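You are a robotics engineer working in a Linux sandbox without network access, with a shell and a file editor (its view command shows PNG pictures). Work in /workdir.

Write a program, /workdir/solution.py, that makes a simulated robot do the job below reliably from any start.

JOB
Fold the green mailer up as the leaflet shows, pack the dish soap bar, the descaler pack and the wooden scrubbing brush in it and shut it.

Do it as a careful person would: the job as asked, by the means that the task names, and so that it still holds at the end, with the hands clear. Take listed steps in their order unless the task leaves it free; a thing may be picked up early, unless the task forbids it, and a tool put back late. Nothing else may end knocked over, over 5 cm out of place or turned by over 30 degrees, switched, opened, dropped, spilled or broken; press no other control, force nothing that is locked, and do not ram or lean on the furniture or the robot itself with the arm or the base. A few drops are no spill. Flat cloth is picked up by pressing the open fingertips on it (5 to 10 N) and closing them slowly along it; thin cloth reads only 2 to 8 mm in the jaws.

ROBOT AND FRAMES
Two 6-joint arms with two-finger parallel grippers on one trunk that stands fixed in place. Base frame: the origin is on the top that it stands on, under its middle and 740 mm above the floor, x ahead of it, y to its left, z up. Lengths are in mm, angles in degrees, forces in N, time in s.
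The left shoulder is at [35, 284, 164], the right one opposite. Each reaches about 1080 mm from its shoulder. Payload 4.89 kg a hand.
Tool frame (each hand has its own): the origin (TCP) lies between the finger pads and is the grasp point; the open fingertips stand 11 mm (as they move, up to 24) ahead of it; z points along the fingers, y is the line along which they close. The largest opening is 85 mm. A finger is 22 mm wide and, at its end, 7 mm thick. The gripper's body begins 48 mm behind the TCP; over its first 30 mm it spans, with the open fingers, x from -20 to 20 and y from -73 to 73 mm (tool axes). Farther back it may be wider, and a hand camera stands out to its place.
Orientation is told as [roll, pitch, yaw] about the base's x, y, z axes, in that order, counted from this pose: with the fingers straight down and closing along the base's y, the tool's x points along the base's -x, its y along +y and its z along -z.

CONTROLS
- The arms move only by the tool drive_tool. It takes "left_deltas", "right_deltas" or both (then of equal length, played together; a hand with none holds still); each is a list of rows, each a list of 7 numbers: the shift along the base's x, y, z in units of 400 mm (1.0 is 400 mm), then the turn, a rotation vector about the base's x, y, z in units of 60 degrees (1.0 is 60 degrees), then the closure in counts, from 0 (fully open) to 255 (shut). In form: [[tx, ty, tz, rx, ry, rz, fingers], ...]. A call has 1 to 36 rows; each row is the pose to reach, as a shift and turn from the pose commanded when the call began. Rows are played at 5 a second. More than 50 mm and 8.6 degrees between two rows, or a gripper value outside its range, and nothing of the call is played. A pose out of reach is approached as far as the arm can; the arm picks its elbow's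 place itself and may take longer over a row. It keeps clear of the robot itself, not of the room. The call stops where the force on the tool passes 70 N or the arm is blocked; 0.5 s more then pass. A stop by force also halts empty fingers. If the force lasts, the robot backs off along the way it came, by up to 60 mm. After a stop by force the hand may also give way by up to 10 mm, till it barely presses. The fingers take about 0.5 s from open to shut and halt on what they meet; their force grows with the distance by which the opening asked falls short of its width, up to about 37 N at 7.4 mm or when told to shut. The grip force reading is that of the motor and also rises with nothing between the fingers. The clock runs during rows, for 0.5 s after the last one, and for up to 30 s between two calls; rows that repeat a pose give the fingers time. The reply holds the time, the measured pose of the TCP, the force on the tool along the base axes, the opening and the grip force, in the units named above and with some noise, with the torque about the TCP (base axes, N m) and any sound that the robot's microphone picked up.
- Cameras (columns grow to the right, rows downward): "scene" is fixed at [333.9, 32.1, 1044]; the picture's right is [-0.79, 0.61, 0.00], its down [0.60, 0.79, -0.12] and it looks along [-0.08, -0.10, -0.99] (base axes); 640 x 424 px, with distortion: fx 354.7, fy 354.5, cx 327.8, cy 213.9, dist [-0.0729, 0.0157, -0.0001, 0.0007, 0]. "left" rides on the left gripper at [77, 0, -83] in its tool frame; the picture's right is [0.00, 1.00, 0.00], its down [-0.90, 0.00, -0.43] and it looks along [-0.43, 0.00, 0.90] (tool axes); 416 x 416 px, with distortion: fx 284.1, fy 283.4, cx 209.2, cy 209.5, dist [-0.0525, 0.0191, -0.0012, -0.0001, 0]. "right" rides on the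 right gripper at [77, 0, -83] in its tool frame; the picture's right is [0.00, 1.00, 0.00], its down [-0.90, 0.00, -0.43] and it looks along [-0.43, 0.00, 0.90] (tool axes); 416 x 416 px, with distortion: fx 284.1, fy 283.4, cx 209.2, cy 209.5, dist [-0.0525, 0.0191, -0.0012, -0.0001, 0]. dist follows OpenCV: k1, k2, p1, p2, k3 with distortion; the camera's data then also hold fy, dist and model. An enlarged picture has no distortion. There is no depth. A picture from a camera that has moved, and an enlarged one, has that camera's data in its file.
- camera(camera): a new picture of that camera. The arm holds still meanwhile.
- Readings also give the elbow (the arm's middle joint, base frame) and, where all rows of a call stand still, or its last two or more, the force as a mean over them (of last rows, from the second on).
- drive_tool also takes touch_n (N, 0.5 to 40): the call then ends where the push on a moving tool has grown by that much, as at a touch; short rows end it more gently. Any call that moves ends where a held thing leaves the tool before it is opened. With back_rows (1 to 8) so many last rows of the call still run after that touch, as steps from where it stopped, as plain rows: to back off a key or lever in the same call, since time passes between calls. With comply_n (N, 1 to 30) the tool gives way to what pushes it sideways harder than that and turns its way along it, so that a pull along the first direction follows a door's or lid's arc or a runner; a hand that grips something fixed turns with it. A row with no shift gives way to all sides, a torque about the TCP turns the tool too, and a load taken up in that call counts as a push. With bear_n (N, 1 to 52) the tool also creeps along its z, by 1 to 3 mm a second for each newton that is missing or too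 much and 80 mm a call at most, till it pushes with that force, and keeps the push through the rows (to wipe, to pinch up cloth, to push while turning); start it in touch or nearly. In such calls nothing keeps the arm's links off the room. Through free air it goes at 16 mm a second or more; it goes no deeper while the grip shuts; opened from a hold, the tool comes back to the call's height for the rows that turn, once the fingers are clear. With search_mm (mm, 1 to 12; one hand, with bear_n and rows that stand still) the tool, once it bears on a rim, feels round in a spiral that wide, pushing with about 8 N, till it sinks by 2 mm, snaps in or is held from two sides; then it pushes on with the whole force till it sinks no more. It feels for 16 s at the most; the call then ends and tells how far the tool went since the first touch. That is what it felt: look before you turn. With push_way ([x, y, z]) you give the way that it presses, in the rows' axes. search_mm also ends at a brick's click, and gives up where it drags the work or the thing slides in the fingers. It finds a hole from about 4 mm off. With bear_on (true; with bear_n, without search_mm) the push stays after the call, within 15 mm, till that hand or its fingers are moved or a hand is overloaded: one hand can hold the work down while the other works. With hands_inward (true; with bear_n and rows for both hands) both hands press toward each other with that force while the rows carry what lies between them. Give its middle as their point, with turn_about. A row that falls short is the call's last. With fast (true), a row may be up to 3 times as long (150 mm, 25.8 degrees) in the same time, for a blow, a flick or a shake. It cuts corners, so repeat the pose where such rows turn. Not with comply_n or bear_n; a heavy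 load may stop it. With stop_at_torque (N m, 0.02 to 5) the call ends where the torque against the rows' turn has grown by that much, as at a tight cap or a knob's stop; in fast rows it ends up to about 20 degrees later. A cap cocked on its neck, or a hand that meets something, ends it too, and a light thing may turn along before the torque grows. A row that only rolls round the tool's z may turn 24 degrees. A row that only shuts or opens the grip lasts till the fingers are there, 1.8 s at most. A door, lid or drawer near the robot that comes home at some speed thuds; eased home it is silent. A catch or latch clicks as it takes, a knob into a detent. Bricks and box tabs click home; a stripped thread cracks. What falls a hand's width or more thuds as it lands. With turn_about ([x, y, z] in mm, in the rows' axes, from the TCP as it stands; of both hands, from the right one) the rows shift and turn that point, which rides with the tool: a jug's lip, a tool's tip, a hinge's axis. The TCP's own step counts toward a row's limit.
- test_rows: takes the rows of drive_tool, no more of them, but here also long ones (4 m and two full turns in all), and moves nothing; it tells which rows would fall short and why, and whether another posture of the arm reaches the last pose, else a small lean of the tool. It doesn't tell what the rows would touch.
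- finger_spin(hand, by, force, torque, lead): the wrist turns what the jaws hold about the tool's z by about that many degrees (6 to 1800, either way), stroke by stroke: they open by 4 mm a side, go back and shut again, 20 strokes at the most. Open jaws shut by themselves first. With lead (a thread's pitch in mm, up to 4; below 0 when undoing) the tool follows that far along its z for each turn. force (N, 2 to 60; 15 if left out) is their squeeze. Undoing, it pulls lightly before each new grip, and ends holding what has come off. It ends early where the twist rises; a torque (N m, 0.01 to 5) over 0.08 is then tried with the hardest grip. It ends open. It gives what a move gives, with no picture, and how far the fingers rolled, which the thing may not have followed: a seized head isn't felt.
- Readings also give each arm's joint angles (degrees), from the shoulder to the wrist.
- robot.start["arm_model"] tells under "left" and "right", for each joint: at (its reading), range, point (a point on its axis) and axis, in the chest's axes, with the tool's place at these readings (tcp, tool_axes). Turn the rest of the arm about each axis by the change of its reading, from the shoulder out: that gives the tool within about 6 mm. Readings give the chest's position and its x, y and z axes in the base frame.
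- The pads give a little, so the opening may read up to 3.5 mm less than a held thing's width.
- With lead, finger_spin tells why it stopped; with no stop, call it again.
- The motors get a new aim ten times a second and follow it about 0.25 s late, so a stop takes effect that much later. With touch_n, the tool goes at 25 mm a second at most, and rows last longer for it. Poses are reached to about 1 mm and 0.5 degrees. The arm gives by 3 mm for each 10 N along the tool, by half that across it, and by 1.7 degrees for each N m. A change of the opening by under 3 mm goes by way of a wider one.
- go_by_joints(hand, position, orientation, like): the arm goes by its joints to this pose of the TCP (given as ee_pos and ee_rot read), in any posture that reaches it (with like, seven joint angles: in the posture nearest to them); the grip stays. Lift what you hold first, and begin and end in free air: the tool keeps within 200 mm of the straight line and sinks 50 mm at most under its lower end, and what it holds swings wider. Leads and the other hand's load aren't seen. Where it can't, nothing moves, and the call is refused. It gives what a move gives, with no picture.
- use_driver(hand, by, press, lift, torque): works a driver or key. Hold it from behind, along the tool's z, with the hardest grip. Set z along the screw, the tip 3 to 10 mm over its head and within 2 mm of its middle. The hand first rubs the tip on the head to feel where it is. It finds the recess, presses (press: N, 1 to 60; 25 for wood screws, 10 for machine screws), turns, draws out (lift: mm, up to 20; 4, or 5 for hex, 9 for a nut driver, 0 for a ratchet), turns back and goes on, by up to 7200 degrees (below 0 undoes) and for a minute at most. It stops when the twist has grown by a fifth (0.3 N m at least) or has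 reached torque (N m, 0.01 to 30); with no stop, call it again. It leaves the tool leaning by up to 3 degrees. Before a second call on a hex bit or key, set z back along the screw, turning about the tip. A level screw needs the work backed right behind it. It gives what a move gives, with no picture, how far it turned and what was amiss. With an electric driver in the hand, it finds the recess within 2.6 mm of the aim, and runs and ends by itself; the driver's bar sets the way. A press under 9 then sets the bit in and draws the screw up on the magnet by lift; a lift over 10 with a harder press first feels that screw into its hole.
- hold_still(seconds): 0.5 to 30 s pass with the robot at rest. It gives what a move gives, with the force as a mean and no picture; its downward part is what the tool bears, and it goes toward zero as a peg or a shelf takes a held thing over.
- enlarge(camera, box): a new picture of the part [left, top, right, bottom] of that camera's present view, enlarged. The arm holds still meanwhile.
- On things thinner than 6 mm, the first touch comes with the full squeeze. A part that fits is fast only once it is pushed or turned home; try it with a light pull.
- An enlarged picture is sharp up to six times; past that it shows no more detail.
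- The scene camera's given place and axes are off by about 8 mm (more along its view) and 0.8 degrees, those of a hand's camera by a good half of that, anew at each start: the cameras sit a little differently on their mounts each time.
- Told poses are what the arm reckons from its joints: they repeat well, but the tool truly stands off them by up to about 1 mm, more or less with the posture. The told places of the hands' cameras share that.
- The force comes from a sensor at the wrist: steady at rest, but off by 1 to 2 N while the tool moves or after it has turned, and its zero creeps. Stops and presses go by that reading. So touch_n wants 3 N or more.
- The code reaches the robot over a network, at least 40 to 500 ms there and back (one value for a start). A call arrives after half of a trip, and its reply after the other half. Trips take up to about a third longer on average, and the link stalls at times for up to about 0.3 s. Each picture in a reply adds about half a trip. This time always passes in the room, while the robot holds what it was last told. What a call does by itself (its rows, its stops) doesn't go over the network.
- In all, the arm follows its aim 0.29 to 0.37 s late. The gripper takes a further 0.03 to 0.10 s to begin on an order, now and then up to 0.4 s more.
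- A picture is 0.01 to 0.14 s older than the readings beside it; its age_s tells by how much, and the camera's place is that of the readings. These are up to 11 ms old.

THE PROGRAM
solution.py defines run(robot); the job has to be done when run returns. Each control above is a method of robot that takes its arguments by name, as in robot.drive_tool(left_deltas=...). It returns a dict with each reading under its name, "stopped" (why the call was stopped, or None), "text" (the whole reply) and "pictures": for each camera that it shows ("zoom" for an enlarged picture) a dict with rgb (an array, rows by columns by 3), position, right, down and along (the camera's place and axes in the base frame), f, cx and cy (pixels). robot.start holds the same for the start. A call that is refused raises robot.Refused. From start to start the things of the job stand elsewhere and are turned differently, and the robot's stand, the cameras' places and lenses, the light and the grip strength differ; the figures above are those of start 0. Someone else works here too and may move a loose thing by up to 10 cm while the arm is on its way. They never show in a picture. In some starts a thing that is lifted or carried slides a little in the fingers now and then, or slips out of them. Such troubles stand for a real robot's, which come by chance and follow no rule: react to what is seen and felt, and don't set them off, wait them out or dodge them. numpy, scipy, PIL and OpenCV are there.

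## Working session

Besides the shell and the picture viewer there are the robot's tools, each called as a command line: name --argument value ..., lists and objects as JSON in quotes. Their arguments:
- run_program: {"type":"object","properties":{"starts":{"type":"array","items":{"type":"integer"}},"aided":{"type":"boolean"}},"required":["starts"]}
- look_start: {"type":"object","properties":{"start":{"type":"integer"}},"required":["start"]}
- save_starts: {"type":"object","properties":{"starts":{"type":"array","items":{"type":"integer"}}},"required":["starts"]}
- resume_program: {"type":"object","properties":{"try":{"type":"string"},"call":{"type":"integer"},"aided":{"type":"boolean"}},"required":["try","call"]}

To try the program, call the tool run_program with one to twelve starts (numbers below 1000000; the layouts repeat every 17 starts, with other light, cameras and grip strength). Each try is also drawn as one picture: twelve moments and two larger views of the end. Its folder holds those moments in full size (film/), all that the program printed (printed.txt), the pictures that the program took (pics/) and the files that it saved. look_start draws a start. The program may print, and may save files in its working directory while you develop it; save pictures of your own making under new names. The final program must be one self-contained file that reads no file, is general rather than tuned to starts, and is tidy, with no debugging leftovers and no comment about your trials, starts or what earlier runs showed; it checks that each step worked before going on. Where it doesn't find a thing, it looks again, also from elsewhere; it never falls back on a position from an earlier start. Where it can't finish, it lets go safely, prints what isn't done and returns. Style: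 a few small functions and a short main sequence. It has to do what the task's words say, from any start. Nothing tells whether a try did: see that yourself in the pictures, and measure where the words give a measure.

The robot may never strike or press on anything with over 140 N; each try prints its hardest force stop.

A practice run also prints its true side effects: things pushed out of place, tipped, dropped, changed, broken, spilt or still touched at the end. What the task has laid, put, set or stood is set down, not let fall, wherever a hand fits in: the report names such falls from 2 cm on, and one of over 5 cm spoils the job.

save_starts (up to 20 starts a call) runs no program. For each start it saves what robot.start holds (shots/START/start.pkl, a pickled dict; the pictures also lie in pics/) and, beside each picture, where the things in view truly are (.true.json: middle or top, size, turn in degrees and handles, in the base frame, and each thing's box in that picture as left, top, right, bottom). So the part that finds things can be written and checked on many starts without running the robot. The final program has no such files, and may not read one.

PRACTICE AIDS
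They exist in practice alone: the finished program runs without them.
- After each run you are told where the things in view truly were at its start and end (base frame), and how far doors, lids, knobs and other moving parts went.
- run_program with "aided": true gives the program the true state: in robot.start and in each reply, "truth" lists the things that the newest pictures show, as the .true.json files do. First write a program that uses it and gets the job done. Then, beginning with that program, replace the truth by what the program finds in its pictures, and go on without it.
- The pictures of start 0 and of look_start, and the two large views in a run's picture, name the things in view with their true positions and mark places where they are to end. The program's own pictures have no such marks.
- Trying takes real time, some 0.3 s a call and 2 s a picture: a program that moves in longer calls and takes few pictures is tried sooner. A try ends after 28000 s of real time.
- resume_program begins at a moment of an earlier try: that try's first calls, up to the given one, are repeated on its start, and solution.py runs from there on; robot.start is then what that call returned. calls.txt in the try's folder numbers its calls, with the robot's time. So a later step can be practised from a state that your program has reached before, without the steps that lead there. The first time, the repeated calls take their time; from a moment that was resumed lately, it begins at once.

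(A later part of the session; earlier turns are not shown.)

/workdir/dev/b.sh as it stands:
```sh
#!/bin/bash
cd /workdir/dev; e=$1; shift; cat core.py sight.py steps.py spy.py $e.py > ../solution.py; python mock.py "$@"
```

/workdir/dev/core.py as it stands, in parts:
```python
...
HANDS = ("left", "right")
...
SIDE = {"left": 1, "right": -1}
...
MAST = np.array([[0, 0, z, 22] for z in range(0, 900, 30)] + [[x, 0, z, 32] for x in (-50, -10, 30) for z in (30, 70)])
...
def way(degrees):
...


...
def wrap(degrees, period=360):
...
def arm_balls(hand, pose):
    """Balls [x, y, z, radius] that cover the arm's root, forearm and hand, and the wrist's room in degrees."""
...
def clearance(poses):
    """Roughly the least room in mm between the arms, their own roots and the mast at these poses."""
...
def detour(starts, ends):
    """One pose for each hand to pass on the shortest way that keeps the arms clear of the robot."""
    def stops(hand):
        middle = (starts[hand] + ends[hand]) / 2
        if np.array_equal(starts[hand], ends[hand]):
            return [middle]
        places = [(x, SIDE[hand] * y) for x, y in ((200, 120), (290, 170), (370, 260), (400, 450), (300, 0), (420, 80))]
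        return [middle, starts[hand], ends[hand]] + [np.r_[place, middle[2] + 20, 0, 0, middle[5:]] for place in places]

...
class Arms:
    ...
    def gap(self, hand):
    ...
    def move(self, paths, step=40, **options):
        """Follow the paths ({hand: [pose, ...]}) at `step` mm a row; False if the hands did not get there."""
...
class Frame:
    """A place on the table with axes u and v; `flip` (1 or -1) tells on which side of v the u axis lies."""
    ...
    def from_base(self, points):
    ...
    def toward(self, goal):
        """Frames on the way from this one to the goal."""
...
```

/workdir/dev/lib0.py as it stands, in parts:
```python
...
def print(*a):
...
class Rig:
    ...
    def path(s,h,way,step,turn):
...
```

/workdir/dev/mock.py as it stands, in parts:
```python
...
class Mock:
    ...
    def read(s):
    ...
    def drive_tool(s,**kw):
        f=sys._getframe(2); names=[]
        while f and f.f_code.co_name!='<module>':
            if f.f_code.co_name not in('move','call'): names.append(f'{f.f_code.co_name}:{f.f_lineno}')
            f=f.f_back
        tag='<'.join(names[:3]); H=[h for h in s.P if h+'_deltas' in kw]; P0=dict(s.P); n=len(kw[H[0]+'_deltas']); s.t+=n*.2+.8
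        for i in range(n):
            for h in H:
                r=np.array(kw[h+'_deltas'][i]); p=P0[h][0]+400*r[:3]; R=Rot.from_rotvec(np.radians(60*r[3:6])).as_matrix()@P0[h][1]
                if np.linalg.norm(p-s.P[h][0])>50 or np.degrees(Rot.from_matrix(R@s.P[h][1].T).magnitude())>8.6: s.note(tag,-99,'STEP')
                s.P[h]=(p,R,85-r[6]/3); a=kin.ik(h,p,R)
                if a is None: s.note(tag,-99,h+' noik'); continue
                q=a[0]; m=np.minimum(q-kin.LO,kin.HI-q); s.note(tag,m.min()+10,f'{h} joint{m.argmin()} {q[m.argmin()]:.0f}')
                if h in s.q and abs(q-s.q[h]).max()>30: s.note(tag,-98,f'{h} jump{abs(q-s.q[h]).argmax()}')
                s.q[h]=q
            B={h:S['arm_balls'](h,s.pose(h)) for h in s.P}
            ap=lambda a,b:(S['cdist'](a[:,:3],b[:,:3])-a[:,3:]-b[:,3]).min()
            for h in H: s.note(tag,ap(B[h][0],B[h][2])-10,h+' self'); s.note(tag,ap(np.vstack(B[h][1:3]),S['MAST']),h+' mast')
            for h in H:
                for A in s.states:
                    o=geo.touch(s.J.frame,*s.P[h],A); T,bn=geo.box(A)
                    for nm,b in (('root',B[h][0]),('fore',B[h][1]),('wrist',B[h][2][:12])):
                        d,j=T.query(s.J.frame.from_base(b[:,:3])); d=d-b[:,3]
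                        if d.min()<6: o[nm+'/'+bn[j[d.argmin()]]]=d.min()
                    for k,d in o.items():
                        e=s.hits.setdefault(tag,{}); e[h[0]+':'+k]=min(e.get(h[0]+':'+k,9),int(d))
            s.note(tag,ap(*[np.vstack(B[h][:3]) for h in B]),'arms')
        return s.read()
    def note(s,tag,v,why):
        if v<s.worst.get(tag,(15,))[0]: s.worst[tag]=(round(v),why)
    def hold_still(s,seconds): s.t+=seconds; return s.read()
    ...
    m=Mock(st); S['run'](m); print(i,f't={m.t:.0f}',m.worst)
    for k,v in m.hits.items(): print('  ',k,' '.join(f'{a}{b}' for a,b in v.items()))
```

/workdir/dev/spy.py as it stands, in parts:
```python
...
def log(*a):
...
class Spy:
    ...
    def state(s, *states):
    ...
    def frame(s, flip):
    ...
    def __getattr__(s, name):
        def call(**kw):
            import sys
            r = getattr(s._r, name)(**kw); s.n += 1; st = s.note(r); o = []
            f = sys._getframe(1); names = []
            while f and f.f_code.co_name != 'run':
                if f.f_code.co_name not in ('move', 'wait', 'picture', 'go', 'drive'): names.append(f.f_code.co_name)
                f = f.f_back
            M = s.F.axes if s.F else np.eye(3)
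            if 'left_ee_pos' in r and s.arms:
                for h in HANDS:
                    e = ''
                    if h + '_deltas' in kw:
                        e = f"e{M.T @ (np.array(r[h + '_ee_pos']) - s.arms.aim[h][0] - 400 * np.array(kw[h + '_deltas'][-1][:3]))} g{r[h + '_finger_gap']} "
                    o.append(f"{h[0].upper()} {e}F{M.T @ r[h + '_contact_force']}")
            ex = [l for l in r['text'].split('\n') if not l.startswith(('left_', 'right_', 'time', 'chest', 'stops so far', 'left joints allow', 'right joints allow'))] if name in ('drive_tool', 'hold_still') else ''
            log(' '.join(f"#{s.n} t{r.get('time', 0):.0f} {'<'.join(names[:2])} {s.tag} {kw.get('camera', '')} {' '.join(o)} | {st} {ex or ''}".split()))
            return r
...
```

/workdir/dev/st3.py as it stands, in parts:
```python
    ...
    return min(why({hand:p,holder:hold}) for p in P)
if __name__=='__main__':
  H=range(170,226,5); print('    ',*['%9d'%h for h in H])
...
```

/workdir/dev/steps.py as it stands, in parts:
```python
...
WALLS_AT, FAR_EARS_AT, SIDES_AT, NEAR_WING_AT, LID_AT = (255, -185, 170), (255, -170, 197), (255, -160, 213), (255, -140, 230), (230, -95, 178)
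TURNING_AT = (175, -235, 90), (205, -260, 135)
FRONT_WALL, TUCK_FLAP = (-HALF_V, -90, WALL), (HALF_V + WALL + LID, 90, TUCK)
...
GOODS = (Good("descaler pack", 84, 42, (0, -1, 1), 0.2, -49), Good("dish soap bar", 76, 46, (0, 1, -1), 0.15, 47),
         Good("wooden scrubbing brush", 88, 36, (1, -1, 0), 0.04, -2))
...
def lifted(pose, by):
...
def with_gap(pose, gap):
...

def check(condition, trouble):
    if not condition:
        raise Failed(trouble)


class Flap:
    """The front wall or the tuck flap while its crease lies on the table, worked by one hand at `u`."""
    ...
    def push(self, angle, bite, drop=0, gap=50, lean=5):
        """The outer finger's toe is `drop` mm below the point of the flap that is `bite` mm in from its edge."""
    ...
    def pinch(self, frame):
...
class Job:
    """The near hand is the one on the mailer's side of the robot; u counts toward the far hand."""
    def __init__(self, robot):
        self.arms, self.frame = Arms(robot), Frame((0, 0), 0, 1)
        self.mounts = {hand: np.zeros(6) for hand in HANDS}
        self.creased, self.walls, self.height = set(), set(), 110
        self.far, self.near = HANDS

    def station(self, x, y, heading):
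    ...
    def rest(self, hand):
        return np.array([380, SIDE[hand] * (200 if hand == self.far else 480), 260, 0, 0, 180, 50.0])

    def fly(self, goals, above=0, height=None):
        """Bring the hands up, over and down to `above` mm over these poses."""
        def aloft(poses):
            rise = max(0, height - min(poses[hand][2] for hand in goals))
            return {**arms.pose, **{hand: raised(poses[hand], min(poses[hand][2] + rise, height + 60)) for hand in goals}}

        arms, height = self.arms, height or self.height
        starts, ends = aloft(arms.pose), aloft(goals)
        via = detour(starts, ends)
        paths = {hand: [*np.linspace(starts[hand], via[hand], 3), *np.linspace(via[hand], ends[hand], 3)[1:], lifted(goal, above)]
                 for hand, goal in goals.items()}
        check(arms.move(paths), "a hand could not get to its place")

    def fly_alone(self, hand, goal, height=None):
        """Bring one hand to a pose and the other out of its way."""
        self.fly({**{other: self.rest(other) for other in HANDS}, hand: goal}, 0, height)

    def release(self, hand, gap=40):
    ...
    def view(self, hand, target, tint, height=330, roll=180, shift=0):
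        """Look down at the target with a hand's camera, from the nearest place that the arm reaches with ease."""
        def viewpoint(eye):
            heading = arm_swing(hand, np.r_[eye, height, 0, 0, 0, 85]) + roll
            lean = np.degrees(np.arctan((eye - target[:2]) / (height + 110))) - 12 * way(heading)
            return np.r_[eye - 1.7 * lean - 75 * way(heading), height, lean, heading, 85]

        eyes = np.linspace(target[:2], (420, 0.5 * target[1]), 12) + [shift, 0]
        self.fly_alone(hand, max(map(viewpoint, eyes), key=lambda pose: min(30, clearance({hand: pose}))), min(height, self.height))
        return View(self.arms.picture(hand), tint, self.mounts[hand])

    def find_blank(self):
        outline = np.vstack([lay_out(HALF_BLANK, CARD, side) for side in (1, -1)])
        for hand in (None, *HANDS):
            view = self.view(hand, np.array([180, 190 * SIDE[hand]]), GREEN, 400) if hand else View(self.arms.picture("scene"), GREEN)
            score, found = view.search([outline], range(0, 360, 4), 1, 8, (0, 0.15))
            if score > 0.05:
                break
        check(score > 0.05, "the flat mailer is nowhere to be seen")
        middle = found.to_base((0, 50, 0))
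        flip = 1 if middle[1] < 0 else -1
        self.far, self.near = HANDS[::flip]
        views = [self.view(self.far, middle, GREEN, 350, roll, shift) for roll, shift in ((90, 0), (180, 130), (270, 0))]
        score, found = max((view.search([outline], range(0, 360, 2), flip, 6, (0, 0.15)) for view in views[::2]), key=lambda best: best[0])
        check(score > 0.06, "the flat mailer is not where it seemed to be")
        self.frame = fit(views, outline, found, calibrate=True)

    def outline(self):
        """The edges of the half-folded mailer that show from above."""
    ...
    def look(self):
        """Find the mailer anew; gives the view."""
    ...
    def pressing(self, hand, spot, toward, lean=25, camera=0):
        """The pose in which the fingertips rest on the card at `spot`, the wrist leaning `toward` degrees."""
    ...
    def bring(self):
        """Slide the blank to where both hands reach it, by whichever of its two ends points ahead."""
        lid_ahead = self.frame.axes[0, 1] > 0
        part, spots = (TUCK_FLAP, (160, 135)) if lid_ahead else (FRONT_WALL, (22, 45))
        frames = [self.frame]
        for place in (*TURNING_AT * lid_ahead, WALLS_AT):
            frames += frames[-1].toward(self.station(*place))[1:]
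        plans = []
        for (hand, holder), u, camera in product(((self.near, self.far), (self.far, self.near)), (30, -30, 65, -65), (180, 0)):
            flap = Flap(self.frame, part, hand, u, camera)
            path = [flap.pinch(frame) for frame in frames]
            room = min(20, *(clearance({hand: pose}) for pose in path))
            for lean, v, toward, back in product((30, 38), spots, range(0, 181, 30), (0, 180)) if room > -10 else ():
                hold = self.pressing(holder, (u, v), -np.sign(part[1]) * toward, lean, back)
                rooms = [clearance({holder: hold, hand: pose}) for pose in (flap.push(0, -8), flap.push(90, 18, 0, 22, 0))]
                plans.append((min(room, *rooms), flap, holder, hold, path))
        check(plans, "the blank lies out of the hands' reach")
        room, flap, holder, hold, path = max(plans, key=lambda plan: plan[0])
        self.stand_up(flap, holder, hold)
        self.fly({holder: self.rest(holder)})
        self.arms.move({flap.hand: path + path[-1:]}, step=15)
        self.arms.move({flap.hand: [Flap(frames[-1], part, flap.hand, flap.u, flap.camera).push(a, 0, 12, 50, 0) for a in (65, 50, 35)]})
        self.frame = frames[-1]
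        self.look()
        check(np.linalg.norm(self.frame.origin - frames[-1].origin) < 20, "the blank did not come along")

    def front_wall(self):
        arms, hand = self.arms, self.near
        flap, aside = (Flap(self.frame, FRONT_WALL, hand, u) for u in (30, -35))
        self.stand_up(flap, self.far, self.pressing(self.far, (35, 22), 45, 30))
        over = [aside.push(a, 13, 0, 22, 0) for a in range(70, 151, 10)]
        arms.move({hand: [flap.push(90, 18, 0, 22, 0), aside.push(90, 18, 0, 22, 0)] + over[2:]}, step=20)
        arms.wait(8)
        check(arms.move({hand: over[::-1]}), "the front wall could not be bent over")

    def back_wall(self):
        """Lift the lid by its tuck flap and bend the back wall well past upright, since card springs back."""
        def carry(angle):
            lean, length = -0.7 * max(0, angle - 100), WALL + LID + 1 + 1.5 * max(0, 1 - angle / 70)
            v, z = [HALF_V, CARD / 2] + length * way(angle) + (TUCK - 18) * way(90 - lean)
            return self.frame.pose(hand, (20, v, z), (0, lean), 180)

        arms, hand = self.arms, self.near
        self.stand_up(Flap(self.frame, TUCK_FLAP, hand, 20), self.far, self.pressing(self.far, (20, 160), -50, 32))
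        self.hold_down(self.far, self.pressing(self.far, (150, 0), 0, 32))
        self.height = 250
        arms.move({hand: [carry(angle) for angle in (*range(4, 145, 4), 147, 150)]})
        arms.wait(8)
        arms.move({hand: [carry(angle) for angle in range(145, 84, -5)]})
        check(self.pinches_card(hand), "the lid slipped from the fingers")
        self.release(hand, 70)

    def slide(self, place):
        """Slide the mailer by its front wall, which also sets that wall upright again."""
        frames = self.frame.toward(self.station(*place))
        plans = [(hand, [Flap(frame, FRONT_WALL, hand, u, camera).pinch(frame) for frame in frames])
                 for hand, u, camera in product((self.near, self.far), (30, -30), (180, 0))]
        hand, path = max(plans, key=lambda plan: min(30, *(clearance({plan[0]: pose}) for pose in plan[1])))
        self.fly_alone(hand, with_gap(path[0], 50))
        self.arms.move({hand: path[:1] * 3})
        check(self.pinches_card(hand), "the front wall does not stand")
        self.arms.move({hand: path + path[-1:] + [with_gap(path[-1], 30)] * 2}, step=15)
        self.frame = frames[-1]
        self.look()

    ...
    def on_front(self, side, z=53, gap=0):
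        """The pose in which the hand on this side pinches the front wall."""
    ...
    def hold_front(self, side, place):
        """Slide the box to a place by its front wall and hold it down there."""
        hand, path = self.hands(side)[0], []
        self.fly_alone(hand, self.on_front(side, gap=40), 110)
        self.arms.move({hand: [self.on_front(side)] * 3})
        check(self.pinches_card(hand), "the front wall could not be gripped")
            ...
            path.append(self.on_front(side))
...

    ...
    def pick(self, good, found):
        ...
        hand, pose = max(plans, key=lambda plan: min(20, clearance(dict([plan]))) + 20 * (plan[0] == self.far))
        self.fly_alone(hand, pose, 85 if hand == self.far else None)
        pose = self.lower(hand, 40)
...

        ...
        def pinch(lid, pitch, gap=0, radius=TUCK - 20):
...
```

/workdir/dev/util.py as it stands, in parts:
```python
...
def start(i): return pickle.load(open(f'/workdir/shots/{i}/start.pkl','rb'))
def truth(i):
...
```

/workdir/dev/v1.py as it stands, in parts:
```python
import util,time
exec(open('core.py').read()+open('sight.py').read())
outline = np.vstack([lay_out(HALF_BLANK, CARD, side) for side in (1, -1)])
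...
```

```bash
cd /workdir/dev; cat > main.py <<'E'

    def let_go(self):
        """Set down what is carried, open the fingers and draw both hands back."""
        arms = self.arms
        for hand in HANDS:
            carrying = arms.gap(hand) > max(20, arms.pose[hand][6] + 6)
            pose = self.lower(hand, arms.pose[hand][2]) if carrying else arms.pose[hand]
            pose = with_gap(pose, min(85, arms.gap(hand) + (6 if carrying else 20)))
            arms.move({hand: [pose] * 3 + [lifted(pose, 30)]}, step=10)
        self.fly({hand: self.rest(hand) for hand in HANDS})

    def attempt(self, step, *details):
        """Do a step; if it fails, let go, look anew and try again."""
        for tries_left in (3, 2, 1, 0):
            try:
                return step(*details)
            except Failed as trouble:
                if not tries_left:
                    raise
                print(f"Trying again: {trouble}.")
                self.let_go()
                self.look() if self.brought else self.find_blank()


def plan(job):
    return [("find the mailer", job.find_blank), ("bring it within reach", job.bring),
            ("fold up the front wall", job.front_wall), ("fold up the back wall", job.back_wall),
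            ("turn in the far ears", job.ears, 1), ("turn in the near ears", job.ears, -1),
            ("roll in the near side wall", job.side_wall, -1), ("roll in the far side wall", job.side_wall, 1),
            ("fold the near wing", job.wing, -1), ("fold the far wing", job.wing, 1),
            *((f"pack the {good.name}", job.pack, good) for good in GOODS),
            ("fold the tuck flap", job.crease_tuck), ("shut the lid", job.shut)]
E
sed -i 's/self.creased, self.walls, self.height = set(), set(), 110/self.creased, self.walls, self.height, self.brought = set(), set(), 110, False/; s/^        self.frame = frames\[-1\]\n        self.look()\n        check(np/XX/' steps.py
python - <<'E'
s=open('steps.py').read()
s=s.replace('''"the blank did not come along")
''','''"the blank did not come along")
        self.brought = True
''')
open('steps.py','w').write(s)
s=open('spy.py').read()
s+='''
S0=dict(FW=86,BW=80,L=4,TF=3); S1=dict(S0,RBE=88,RFE=88); S2=dict(S1,LBE=88,LFE=88); S3=dict(S2,BW=86,LOW=90,LWT=90,LIW=90); S4=dict(S3,ROW=90,RWT=90,RIW=90); S5=dict(S4,LLW=97); S6=dict(S5,RLW=97)
STATES=[[],[],[],[],[S0],[S1],[S2],[S3],[S4],[S5],[S6],[S6],[S6],[S6],[]]
def dev(robot, first=0, last=99, at=None, tries=True, fix=None):
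    global View, fit, check
    mock = type(robot).__name__ == 'Mock'
    robot = Spy(robot); J = robot.J = Job(robot); A = robot.arms = J.arms
    T = robot.T.get('green mailer')
    if first:
        flip = 1 if T['centre'][1] < 0 else -1; J.far, J.near = HANDS[::flip]; J.frame = Frame(T['centre'], T['yaw'] + 90, flip); robot.F = J.frame
        J.brought = first > 1; J.height = 250 if first > 3 else 110; J.walls = set([-1, 1][:max(0, first - 6)])
        if first > 1: J.creased = {FRONT_WALL if flip > 0 else TUCK_FLAP}
        if at and mock: J.frame = J.station(*at)
        if fix is not None: J.mounts[J.far][:] = fix
    if mock:
        class View:
            picture = mount = None
            def __init__(s, *a): pass
            def search(s, sides, H, flip, *a): return 1, Frame(T['centre'], T['yaw'] + 90, flip) if len(H) > 80 else J.frame
            def at(s, p): return np.zeros(1)
        fit = lambda v, o, f, **k: f
        check = lambda *a: None
        import util
        J.spot = lambda g, v: Frame(robot.T[g.name]['centre'], robot.T[g.name]['yaw'], 1)
        def lower(h, d): A.move({h: [np.r_[A.pose[h][:2], 9, A.pose[h][3:]]]}); return A.pose[h]
        J.lower = lower
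    else:
        fit0, search0 = fit, View.search
        def search(s, *a, **k):
            r = search0(s, *a, **k); robot.score = r[0]; return r
        View.search = search
        def fit(views, outline, frame, **k):
            f = fit0(views, outline, frame, **k); w = outline[:, 0, 0].max()
            name = next((g.name for g in GOODS if abs(g.width / 2 - w) < .1), 'green mailer'); t = robot.T.get(name)
            if name[0] == 'g': robot.F = f
            e = f"err {f.from_base(t['centre'])[:2]} {wrap(f.v_heading - t['yaw'], 90):.1f}" if t else ''
            log(f"  SEE {name.split()[-1]} {robot.score:.3f} {f.origin[:2]} {f.v_heading:.1f} {e} {np.round(views[0].mount, 2).tolist() if k else ''}".replace('.', ','))
            return f
    for i, (name, step, *d) in list(enumerate(plan(J)))[first:last + 1]:
        robot.state(*STATES[i]); log(f'== {i} {name} @{robot.n}')
        def logged(*d):
            try: step(*d)
            except Failed as e: log('  FAIL', e); raise
        try: J.attempt(logged, *d) if tries else logged(*d)
        except Failed as e: print('not done:', name, e); return
    J.let_go(); A.picture('scene'); log('== end')
'''
s=s.replace("if f.f_code.co_name not in ('move', 'wait', 'picture', 'go', 'drive')","if f.f_code.co_name not in ('move', 'wait', 'picture', 'fly_alone', 'logged', 'attempt', 'dev')")
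open('spy.py','w').write(s)
s=open('mock.py').read()
s=s.replace("not in('move','call')","not in('move','call','fly_alone','logged','attempt','dev','run')")
open('mock.py','w').write(s)
E
sed -i 's/steps.py spy.py/steps.py main.py spy.py/' b.sh; echo 'def run(robot): dev(robot,tries=False)' > f1.py; time ./b.sh f1 16
```

```text
Traceback (most recent call last):
  File "/workdir/dev/mock.py", line 61, in <module>
    m=Mock(st); S['run'](m); print(i,f't={m.t:.0f}',m.worst)
                ~~~~~~~~^^^
  File "sol", line 910, in run
  File "sol", line 907, in dev
  File "sol", line 905, in logged
  File "sol", line 512, in bring
TypeError: can't multiply sequence by non-int of type 'numpy.bool'

real	0m0.812s
user	0m0.803s
sys	0m0.098s
```

```bash
cd /workdir/dev; sed -i 's/for place in (\*TURNING_AT \* lid_ahead, WALLS_AT):/for place in (*TURNING_AT, WALLS_AT) if lid_ahead else (WALLS_AT,):/' steps.py
python - <<'E'
s=open('mock.py').read()
s=s.replace("""    for k,v in m.hits.items(): print('  ',k,' '.join(f'{a}{b}' for a,b in v.items()))""","""    for k,v in m.hits.items():
        v={a:b for a,b in v.items() if any(w in k for w in('fly','pack','let_go')) or not any(w in a for w in('pad/','heel/','knuckle/','link/'))}
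        if v: print('  ',k,' '.join(f'{a}{b}' for a,b in v.items()))""")
s=s.replace("s.worst.get(tag,(15,))","s.worst.get(tag,(8,))")
open('mock.py','w').write(s)
E
time ./b.sh f1 16
```

```text
16 t=648 {'stand_up:502<front_wall:537': (4, 'arms'), 'front_wall:539': (4, 'arms'), 'stand_up:502<back_wall:551': (-3, 'arms'), 'fly:401<hold_down:478<back_wall:552': (-9, 'arms'), 'hold_down:480<ears:591': (3, 'left mast'), 'ears:592': (8, 'left mast')}
   fly:401<view:423<look:455 r:root/L-17
   fly:401<hold_down:478<ears:591 r:root/L-17
   hold_down:480<ears:591 r:wrist/TF-14
   ears:592 l:sbox/RLW1 r:sbox/LLW1
   ears:595 r:wrist/TF3
   fly:401<slide:566<ears:585 r:root/L-17
   fly:401<hold_side:611<side_wall:621 l:sbox/RLW1 l:sbox/L0
   hold_side:612<side_wall:621 l:sbox/RLW0 l:sbox/L1
   side_wall:623 r:wrist/TF-7
   side_wall:625 r:wrist/TF-10
   side_wall:632 r:wrist/TF5
   side_wall:637 r:wrist/TF-3
   fly:401<hold_side:608<side_wall:621 r:wrist/TF1
   hold_side:609<side_wall:621 r:wrist/TF-10
   fly:401<hold_front:651<wing:660 r:pad/LLW0 r:heel/LLW3 r:link/LLW3
   fly:401<hold_front:651<crease_tuck:742 r:link/LLW3
real	0m11.938s
user	0m11.929s
sys	0m0.210s
```

```bash
cd /workdir/dev; sed -i 's/return np.array(\[380, SIDE\[hand\] \* (200 if hand == self.far else 480), 260, 0, 0, 180, 50.0\])/return np.array([430, SIDE[hand] * (200 if hand == self.far else 320), 260, 0, 0, 180, 50.0])/; s/(20, 160), -50, 32)/(20, 160), -50, 38)/; s/(35, 22), 45, 30)/(35, 22), 45, 34)/' steps.py; sed -i 's/(400, 450)/(430, 370)/' core.py; ./b.sh f1 16; python -c "
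import util
for i in (2,15): s=util.start(i); print(s['left_ee_pos'],s['right_ee_pos'])"; echo 'def run(robot): dev(robot,last=1,tries=False)' > f2.py;  ./b.sh f2 0 1 2 3 4 5 6 7 8 9 10 11 12 13 14 15
```

```text
16 t=647 {'fly:401<hold_down:478<back_wall:552': (-8, 'arms'), 'hold_down:480<ears:591': (3, 'left mast'), 'ears:592': (8, 'left mast')}
   hold_down:480<ears:591 r:wrist/TF-14
   ears:592 l:sbox/RLW1 r:sbox/LLW1
   ears:595 r:wrist/TF3
   fly:401<hold_side:611<side_wall:621 l:sbox/RLW1 l:sbox/L0
   hold_side:612<side_wall:621 l:sbox/RLW0 l:sbox/L1
   side_wall:623 r:wrist/TF-7
   side_wall:625 r:wrist/TF-10
   side_wall:632 r:wrist/TF5
   side_wall:637 r:wrist/TF-3
   fly:401<hold_side:608<side_wall:621 r:wrist/TF1
   hold_side:609<side_wall:621 r:wrist/TF-10
   fly:401<hold_front:651<wing:660 r:link/LLW3
   fly:401<hold_front:651<crease_tuck:742 r:link/LLW3
[531.5, 177.3, 239.3] [574.8, -314.0, 298.6]
[681.5, 308.7, 261.4] [604.9, -225.7, 326.2]
not done: bring it within reach the hands have no clear way to their places
0 t=35 {'fly:401<view:423<find_blank:437': (-99, 'left noik')}
1 t=53 {}
2 t=67 {'fly:401<view:423<find_blank:437': (-55, 'arms'), 'fly:401<hold_down:478<stand_up:489': (-43, 'arms'), 'fly:401<bring:526': (-7, 'arms'), 'bring:527': (-7, 'left mast')}
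3 t=56 {'fly:401<view:423<find_blank:437': (-99, 'left noik')}
4 t=58 {'fly:401<view:423<find_blank:437': (0, 'arms')}
not done: bring it within reach the hands have no clear way to their places
5 t=35 {'fly:401<view:423<find_blank:437': (-99, 'left noik')}
not done: bring it within reach the hands have no clear way to their places
6 t=34 {'fly:401<view:423<find_blank:437': (-8, 'arms')}
7 t=56 {'fly:401<view:423<find_blank:437': (-99, 'left noik'), 'fly:401<hold_down:478<stand_up:489': (-2, 'arms')}
8 t=54 {'fly:401<view:423<find_blank:437': (-99, 'left noik')}
not done: bring it within reach the hands have no clear way to their places
9 t=35 {'fly:401<view:423<find_blank:437': (-6, 'arms')}
10 t=55 {'fly:401<view:423<find_blank:437': (-99, 'left noik')}
11 t=57 {'fly:401<bring:526': (6, 'arms')}
12 t=55 {}
13 t=55 {'fly:401<view:423<find_blank:437': (-14, 'arms')}
14 t=53 {'fly:401<view:423<find_blank:437': (-99, 'left noik')}
not done: bring it within reach the hands have no clear way to their places
15 t=35 {'fly:401<view:423<find_blank:437': (-99, 'right noik')}
```

```bash
cd /workdir/dev; python - <<'E'
s=open('steps.py').read()
s=s.replace("""        eyes = np.linspace(target[:2], (420, 0.5 * target[1]), 12) + [shift, 0]
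        self.fly_alone(hand, max(map(viewpoint, eyes), key=lambda pose: min(30, clearance({hand: pose}))), min(height, self.height))
""","""        eyes = np.linspace(target[:2] + [0, shift * SIDE[hand]], (330, 80 * SIDE[hand]), 16)
        self.fly(self.alone(hand, max(map(viewpoint, eyes), key=lambda pose: min(40, clearance(self.alone(hand, pose))))))
""")
s=s.replace('''    def fly_alone(self, hand, goal, height=None):
        """Bring one hand to a pose and the other out of its way."""
        self.fly({**{other: self.rest(other) for other in HANDS}, hand: goal}, 0, height)
''','''    def alone(self, hand, pose):
        """One hand at a pose and the other out of its way."""
        return {**{other: self.rest(other) for other in HANDS}, hand: pose}
''')
s=s.replace("self.fly_alone(hand, with_gap(path[0], 50))","self.fly(self.alone(hand, with_gap(path[0], 50)))")
s=s.replace("self.fly_alone(hand, self.on_front(side, gap=40), 110)","self.fly(self.alone(hand, self.on_front(side, gap=40)), 0, 110)")
s=s.replace("self.fly_alone(hand, pose, 85 if hand == self.far else None)","self.fly(self.alone(hand, pose), 0, 85 if hand == self.far else None)")
s=s.replace("(180, 130)","(180, 250)")
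open('steps.py','w').write(s)
E
cat > st4.py <<'E'
import util,sys
exec(open('core.py').read()+open('sight.py').read()+open('steps.py').read())
def why(poses):
    ap=lambda a,b:(cdist(a[:,:3],b[:,:3])-a[:,3:]-b[:,3]).min(); o=[]; A=[]
    for h,p in poses.items():
        r,f,e,room=arm_balls(h,p); o+=[(room,h[0]+'w'),(ap(r,e)-10,h[0]+'s'),(ap(np.vstack([f,e]),MAST),h[0]+'m')]; A.append(np.vstack([r,f,e]))
    if len(A)==2: o.append((ap(*A),'a'))
    r=min(o); return round(r[0]),r[1]
def job(i):
    T=util.truth(i)['green mailer']; flip=1 if T['centre'][1]<0 else -1
    J=Job.__new__(Job); J.frame=Frame(T['centre'],T['yaw']+90,flip); J.far,J.near=HANDS[::flip]; return J
if __name__=='__main__':
  for i in map(int,sys.argv[1:]):
    J=job(i)
    for part,spots in ((FRONT_WALL,(22,45,80)),(TUCK_FLAP,(160,135,100))):
        frames=[J.frame]
        for place in (*TURNING_AT, WALLS_AT) if J.frame.axes[0,1]>0 else (WALLS_AT,): frames += frames[-1].toward(J.station(*place))[1:]
        o=[]
        for (hand, holder), u, camera in product(((J.near, J.far), (J.far, J.near)), (30, -30, 65, -65), (180, 0)):
            flap = Flap(J.frame, part, hand, u, camera); room=min(why({hand:flap.pinch(f)}) for f in frames)
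            if room[0]<-15: continue
            b=max((min(why({holder:J.pressing(holder,(u,v),-np.sign(part[1])*t,lean,back),hand:p}) for p in (flap.push(0,-8),flap.push(90,18,0,22,0))),lean,v,t,back) for lean,v,t,back in product((20,30,40),spots,range(0,181,20),(0,180)))
            o.append((min(room[0],b[0][0]),hand[0],u,camera,room,b))
        print(i,part[1],*[str(x).replace(' ','').replace("'",'') for x in sorted(o)[::-1][:2]])
E
python st4.py 0 2 3 4 5 6 7 9 11 15
```

```text
0 -90 (45,l,65,0,(149,lm),((45,a),30,80,20,0)) (45,l,30,0,(173,lm),((45,rm),40,80,20,0))
0 90 (-75,l,-30,0,(8,lm),((-75,a),40,160,180,180)) (-80,l,-30,180,(-14,lw),((-80,a),40,160,0,180))
2 -90 (-23,r,-30,180,(-4,rm),((-23,rm),40,80,180,180)) (-23,r,-30,0,(-9,rw),((-23,rm),40,80,180,180))
2 90 (-7,l,-30,180,(-7,lm),((24,lw),40,135,160,0)) (-14,l,30,180,(-4,ls),((-14,a),40,160,180,0))
3 -90 (58,l,30,0,(206,lm),((58,rm),40,80,20,0)) (45,r,-30,180,(87,rw),((45,a),30,80,20,0))
3 90 (-70,l,-30,0,(8,lm),((-70,a),40,135,0,180)) (-72,l,-30,180,(-11,lw),((-72,a),40,160,0,180))
4 -90 (25,l,30,180,(101,lm),((25,rm),40,80,120,180)) (25,l,30,0,(101,lm),((25,rm),40,80,120,180))
4 90 (29,r,-30,180,(29,rs),((49,lm),40,100,40,0)) (4,r,30,180,(4,rm),((12,rm),40,100,60,180))
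5 -90 (47,l,65,180,(57,lw),((47,rw),30,80,40,0)) (47,l,65,0,(184,lm),((47,rw),30,80,40,0))
5 90 (-21,r,65,180,(-12,rs),((-21,rw),40,160,160,180)) (-21,r,65,0,(3,rm),((-21,rw),40,160,160,180))
6 -90 (42,l,30,0,(92,lm),((42,rm),30,80,40,0)) (38,l,-30,0,(128,lm),((38,rw),30,80,20,0))
6 90 (-9,r,65,180,(16,rm),((-9,rw),40,160,160,0)) (-15,r,65,0,(-15,rm),((-9,rw),40,160,160,0))
7 -90 (46,l,65,0,(194,lm),((46,rm),40,80,20,0)) (43,l,30,0,(206,lm),((43,a),40,80,0,0))
7 90 (-80,l,-30,180,(-15,lw),((-80,a),30,135,80,180)) (-81,l,-30,0,(8,lm),((-81,a),40,160,180,180))
9 -90 (45,l,30,0,(87,lm),((45,rw),30,80,40,0)) (36,l,-30,0,(123,lm),((36,rm),40,80,20,180))
9 90 (-22,r,65,180,(16,rm),((-22,rw),40,160,180,180)) (-22,r,65,0,(-15,rm),((-22,rw),40,160,180,180))
11 -90 (37,l,-30,0,(125,lm),((37,rw),40,80,60,180)) (36,l,-65,0,(144,lm),((36,rm),40,80,40,180))
11 90 (41,r,30,180,(41,rm),((41,rw),40,100,140,180)) (9,r,65,180,(9,rm),((36,lm),40,100,140,180))
15 -90 (-25,r,-65,180,(48,rm),((-25,a),20,22,100,0)) (-25,r,-65,0,(5,rw),((-25,a),20,22,100,0))
15 90 (4,l,30,180,(4,lm),((47,rm),40,100,160,0)) (-7,l,-30,180,(-7,lm),((42,a),30,100,160,0))
```

```bash
cd /workdir/dev; sed -i 's/((FRONT_WALL,(22,45,80)),(TUCK_FLAP,(160,135,100)))/[((FRONT_WALL,(25,)),(TUCK_FLAP,(160,)))[int(J.frame.axes[0,1]>0)]]/' st4.py; python st4.py 0 1 3 4 5 6 7 8 9 10 11 12 13 14 16 2 15
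```

```text
0 -90 (20,r,-30,180,(87,rw),((20,a),40,25,40,0)) (20,r,-30,0,(87,rw),((20,a),40,25,40,0))
1 -90 (24,r,65,180,(156,rw),((24,a),40,25,100,0)) (24,r,65,0,(84,rw),((24,a),40,25,100,0))
3 -90 (23,r,30,180,(129,rw),((23,a),40,25,60,0)) (23,r,30,0,(129,rw),((23,a),40,25,60,0))
4 -90 (16,r,65,180,(52,rw),((16,a),40,25,20,0)) (16,r,65,0,(52,rw),((16,a),40,25,20,0))
5 -90 (20,l,65,180,(57,lw),((20,a),40,25,40,0)) (20,l,65,0,(184,lm),((20,a),40,25,40,0))
6 -90 (23,l,30,0,(92,lm),((23,a),40,25,60,0)) (20,l,-30,0,(128,lm),((20,a),40,25,40,0))
7 -90 (20,r,30,180,(113,rw),((20,a),40,25,40,0)) (20,r,30,0,(113,rw),((20,a),40,25,40,0))
8 -90 (24,r,65,180,(133,rw),((24,a),40,25,100,0)) (24,r,65,0,(133,rw),((24,a),40,25,100,0))
9 -90 (18,l,-30,0,(123,lm),((18,rw),40,25,40,0)) (17,l,30,0,(87,lm),((17,rw),40,25,60,0))
10 -90 (23,r,30,180,(112,rw),((23,a),40,25,60,0)) (23,r,30,0,(112,rw),((23,a),40,25,60,0))
11 -90 (23,l,-30,0,(125,lm),((23,a),40,25,60,0)) (20,l,-65,0,(144,lm),((20,a),40,25,40,0))
12 -90 (24,r,65,180,(132,rw),((24,a),40,25,80,0)) (24,r,65,0,(73,rw),((24,a),40,25,80,0))
13 -90 (24,r,65,180,(129,rw),((24,a),40,25,80,0)) (24,r,65,0,(99,rw),((24,a),40,25,80,0))
14 -90 (24,r,65,180,(147,rw),((24,a),40,25,100,0)) (24,r,65,0,(100,rw),((24,a),40,25,100,0))
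16 -90 (24,r,65,180,(156,rw),((24,a),40,25,80,0)) (24,r,65,0,(127,rw),((24,a),40,25,80,0))
2 90 (-7,l,-30,180,(-7,lm),((13,a),40,160,140,0)) (-14,l,30,180,(-4,ls),((-14,a),40,160,180,0))
15 90 (4,l,30,180,(4,lm),((15,a),40,160,120,0)) (-7,l,-30,180,(-7,lm),((16,a),40,160,100,0))
```

```bash
cd /workdir/dev; python - <<'E'
s=open('steps.py').read()
i=s.index('    def fly('); j=s.index('    def alone(')
s=s[:i]+'''    def fly(self, goals, above=0, height=None):
        """Draw the hands up and back, take them over, and down to `above` mm over these poses."""
        def aloft(poses):
            rise, high = max(0, height - min(poses[hand][2] for hand in goals)), dict(arms.pose)
            for hand in goals:
                up = np.clip(height + 60 - poses[hand][2], 0, rise)
                high[hand] = poses[hand] + np.r_[poses[hand][3:5] * min(up, 70) / 70, up, 0, 0, 0, 0]
            return high

        arms, height = self.arms, height or self.height
        starts, ends = aloft(arms.pose), aloft(goals)
        via = detour(starts, ends)
        paths = {hand: [*np.linspace(starts[hand], via[hand], 3), *np.linspace(via[hand], ends[hand], 3)[1:], lifted(goal, above)]
                 for hand, goal in goals.items()}
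        check(arms.move(paths), "a hand could not get to its place")

'''+s[j:]
s=s.replace("part, spots = (TUCK_FLAP, (160, 135)) if lid_ahead else (FRONT_WALL, (22, 45))","part, v = (TUCK_FLAP, 160) if lid_ahead else (FRONT_WALL, 22)")
s=s.replace("for lean, v, toward, back in product((30, 38), spots, range(0, 181, 30), (0, 180)) if","for toward, back in product(range(0, 181, 20), (0, 180)) if").replace("* toward, lean, back)","* toward, 40, back)").replace("room = min(20, *(clearance({hand: pose}) for pose in path))","room = min(17, *(clearance({hand: pose}) for pose in path))")
s=s.replace("(175, -235, 90), (205, -260, 135)","(175, -250, 90), (218, -285, 135)")
open('steps.py','w').write(s)
s=open('core.py').read()
s=s.replace("""        return [middle, starts[hand], ends[hand]] + [np.r_[place, middle[2] + 20, 0, 0, middle[5:]] for place in places]""","""        plain = [middle, starts[hand], ends[hand]]
        return plain + [np.r_[place, middle[2] + 20, 0, 0, pose[5], middle[6]] for place in places for pose in plain]""")
open('core.py','w').write(s)
E
time ./b.sh f2 0 1 2 3 4 5 6 7 8 9 10 11 12 13 14 15; ./b.sh f1 16
```

```text
not done: bring it within reach the hands have no clear way to their places
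0 t=35 {}
1 t=56 {}
2 t=66 {'fly:405<hold_down:482<stand_up:493': (1, 'arms')}
3 t=55 {'fly:405<hold_down:482<stand_up:493': (-13, 'left mast'), 'fly:405<bring:530': (-13, 'left mast')}
4 t=56 {}
not done: bring it within reach the hands have no clear way to their places
5 t=35 {}
6 t=57 {}
7 t=56 {'fly:405<hold_down:482<stand_up:493': (0, 'left mast'), 'fly:405<bring:530': (0, 'left mast')}
8 t=55 {}
9 t=58 {}
10 t=53 {}
11 t=55 {}
12 t=55 {}
13 t=54 {}
14 t=56 {}
15 t=66 {}
16 t=649 {'hold_down:484<ears:595': (3, 'left mast'), 'ears:596': (8, 'left mast')}
   hold_down:484<ears:595 r:wrist/TF-14
   ears:596 l:sbox/RLW1 r:sbox/LLW1
   ears:599 r:wrist/TF3
   fly:405<hold_down:482<ears:595 r:root/L4
   fly:405<hold_side:615<side_wall:625 l:sbox/RLW1 l:sbox/L0
   hold_side:616<side_wall:625 l:sbox/RLW0 l:sbox/L1
   side_wall:627 r:wrist/TF-7
   side_wall:629 r:wrist/TF-10
   side_wall:636 r:wrist/TF5
   side_wall:641 r:wrist/TF-3
   fly:405<hold_side:612<side_wall:625 r:wrist/TF1
   hold_side:613<side_wall:625 r:wrist/TF-10
   fly:405<hold_front:655<wing:664 r:link/LLW3
   fly:405<hold_front:655<crease_tuck:746 r:link/LLW3
real	0m21.760s
user	0m21.531s
sys	0m0.129s
```

```bash
cd /workdir/dev; python - <<'E'
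s=open('steps.py').read()
i=s.index('        def aloft('); j=s.index('        via = detour')
s=s[:i]+'''        arms = self.arms
        starts, ends = ({**arms.pose, **aloft({hand: poses[hand] for hand in goals}, height or self.height)} for poses in (arms.pose, goals))
'''+s[j:]
s=s.replace('''def check(''','''def aloft(poses, height):
    """These hands' poses drawn back and up together till the lower one has this height."""
    rise = max(0, height - min(pose[2] for pose in poses.values()))
    ups = {hand: np.clip(height + 60 - pose[2], 0, rise) for hand, pose in poses.items()}
    return {hand: pose + np.r_[pose[3:5] * min(ups[hand], 70) / 70, ups[hand], 0, 0, 0, 0] for hand, pose in poses.items()}


def check(''')
s=s.replace('''                rooms = [clearance({holder: hold, hand: pose}) for pose in (flap.push(0, -8), flap.push(90, 18, 0, 22, 0))]
                plans.append((min(room, *rooms), flap, holder, hold, path))''','''                first, last = ({holder: hold, hand: pose} for pose in (flap.push(0, -8), flap.push(90, 18, 0, 22, 0)))
                rooms = [room, *map(clearance, (aloft(first, self.height), first, last))]
                plans.append((min(rooms) + sum(rooms) / 20, flap, holder, hold, path))''').replace("room = min(17, *(clearance({hand: pose}) for pose in path))","room = min(clearance({hand: pose}) for pose in path)")
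open('steps.py','w').write(s)
E
./b.sh f2 0 2 3 4 5 6 7 9 11 15
```

```text
not done: bring it within reach the hands have no clear way to their places
0 t=34 {}
2 t=66 {'fly:405<hold_down:482<stand_up:493': (1, 'arms')}
not done: bring it within reach the hands have no clear way to their places
3 t=35 {}
not done: bring it within reach the hands have no clear way to their places
4 t=35 {}
not done: bring it within reach the hands have no clear way to their places
5 t=35 {}
6 t=57 {}
not done: bring it within reach the hands have no clear way to their places
7 t=34 {}
9 t=57 {'fly:405<bring:531': (8, 'arms')}
11 t=57 {}
15 t=66 {}
```

```bash
cd /workdir/dev; cat > f3.py <<'E'
_d=detour
def detour(a,b):
    try: return _d(a,b)
    except Failed:
        import sys; sys.path.insert(0,'/workdir/dev'); import os; os.chdir('/workdir/dev'); from st4 import why
        print({h:(a[h].round(),b[h].round()) for h in a}); print([why({h:a[h]+s*(b[h]-a[h]) for h in a}) for s in np.linspace(0,1,21)]); raise
def run(robot): dev(robot,last=1,tries=False)
E
./b.sh f3 0 4 5 | sed 's/array//g; s/\.//g; s/  */ /g'
```

```text
{'left': (([ 326, -180, 37, 0, 0, 123, 0]), ([ 326, -180, 37, 0, 0, 123, 0])), 'right': (([ 233, -205, 110, -32, 24, 143, 0]), ([ 430, -320, 260, 0, 0, 180, 50]))}
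[(27, 'a'), (14, 'a'), (3, 'a'), (-4, 'a'), (-4, 'a'), (2, 'a'), (-10, 'a'), (-20, 'a'), (-30, 'a'), (-42, 'a'), (-39, 'a'), (-29, 'a'), (-27, 'a'), (-20, 'a'), (-9, 'a'), (4, 'a'), (18, 'a'), (32, 'a'), (47, 'a'), (62, 'a'), (76, 'a')]
not done: bring it within reach the hands have no clear way to their places
0 t=34 {}
{'left': (([ 181, -175, 37, 0, 0, 57, 0]), ([ 181, -175, 37, 0, 0, 57, 0])), 'right': (([ 81, -130, 110, -40, 2, 177, 0]), ([ 430, -320, 260, 0, 0, 180, 50]))}
[(35, 'a'), (15, 'a'), (-3, 'a'), (-10, 'a'), (-16, 'a'), (-34, 'a'), (-43, 'a'), (-48, 'a'), (-50, 'a'), (-50, 'a'), (-33, 'a'), (-16, 'a'), (-7, 'a'), (4, 'a'), (22, 'a'), (29, 'a'), (23, 'a'), (18, 'a'), (14, 'a'), (11, 'a'), (8, 'a')]
not done: bring it within reach the hands have no clear way to their places
4 t=35 {}
{'left': (([ 293, -209, 37, 0, 0, 99, 0]), ([ 293, -209, 37, 0, 0, 99, 0])), 'right': (([ 190, -201, 110, -30, 26, 139, 0]), ([ 430, -320, 260, 0, 0, 180, 50]))}
[(32, 'a'), (17, 'a'), (3, 'a'), (-7, 'a'), (-7, 'a'), (-9, 'a'), (-18, 'a'), (-30, 'a'), (-41, 'a'), (-47, 'a'), (-56, 'a'), (-57, 'a'), (-45, 'a'), (-29, 'a'), (-18, 'a'), (-7, 'a'), (4, 'a'), (19, 'a'), (36, 'a'), (54, 'a'), (73, 'a')]
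not done: bring it within reach the hands have no clear way to their places
5 t=35 {}
```

```bash
cd /workdir/dev; sed -i 's/(430, 370), (300, 0)/(430, 370), (250, 370), (300, 0)/' core.py; time ./b.sh f2 0 1 3 4 5 6 7 8 9 10 11 12 13 14
```

```text
0 t=56 {}
1 t=55 {}
3 t=56 {}
not done: bring it within reach the hands have no clear way to their places
4 t=35 {}
5 t=56 {}
6 t=57 {}
7 t=56 {}
8 t=57 {}
9 t=57 {'fly:405<bring:531': (8, 'arms')}
10 t=56 {}
11 t=57 {}
12 t=54 {}
13 t=57 {}
14 t=58 {}
real	0m25.716s
user	0m25.488s
sys	0m0.107s
```

```bash
cd /workdir/dev; python - <<'E'
s=open('steps.py').read()
s=s.replace("plans.append((min(rooms) + sum(rooms) / 20, flap","plans.append((min(rooms) + min(rooms[1], 40) / 10 + 10 * (hand == self.near), flap")
open('steps.py','w').write(s)
E
./b.sh f2 0 1 2 3 4 5 6 7 8 9 10 11 12 13 14 15 | tr '\n' ';'; ./b.sh f1 2 15 4 9 | grep -v '^  '
```

```text
not done: bring it within reach the hands have no clear way to their places;0 t=35 {};1 t=56 {};2 t=66 {};3 t=56 {};4 t=58 {};5 t=54 {};6 t=57 {};7 t=56 {};8 t=55 {};not done: bring it within reach the hands have no clear way to their places;9 t=35 {'hold_down:484<stand_up:493<bring:530': (7, 'arms'), 'stand_up:496<bring:530': (7, 'arms'), 'stand_up:502<bring:530': (7, 'arms'), 'stand_up:503<bring:530': (7, 'arms'), 'stand_up:504<bring:530': (7, 'arms'), 'stand_up:506<bring:530': (7, 'arms')};10 t=53 {};11 t=56 {};12 t=53 {};13 t=53 {};14 t=56 {};15 t=66 {};2 t=648 {'hold_down:484<ears:596': (3, 'right mast'), 'ears:597': (8, 'right mast'), 'fly:405<pick:710<pack:725': (-34, 'arms'), 'lower:893<pick:711<pack:725': (-6, 'arms'), 'pick:713<pack:725': (-7, 'arms'), 'fly:405<pack:726': (-29, 'arms')}
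15 t=664 {'hold_down:484<ears:596': (3, 'right mast'), 'ears:597': (8, 'right mast'), 'fly:405<pick:710<pack:725': (-78, 'arms'), 'lower:893<pick:711<pack:725': (-36, 'arms'), 'pick:713<pack:725': (-43, 'arms'), 'fly:405<pack:726': (-78, 'arms')}
4 t=637 {'hold_down:484<ears:596': (3, 'left mast'), 'ears:597': (8, 'left mast'), 'fly:405<pick:710<pack:725': (-19, 'arms'), 'lower:893<pick:711<pack:725': (0, 'arms'), 'pick:713<pack:725': (-4, 'arms'), 'fly:405<pack:726': (-23, 'arms')}
not done: bring it within reach the hands have no clear way to their places
9 t=35 {'hold_down:484<stand_up:493<bring:530': (7, 'arms'), 'stand_up:496<bring:530': (7, 'arms'), 'stand_up:502<bring:530': (7, 'arms'), 'stand_up:503<bring:530': (7, 'arms'), 'stand_up:504<bring:530': (7, 'arms'), 'stand_up:506<bring:530': (7, 'arms')}
```

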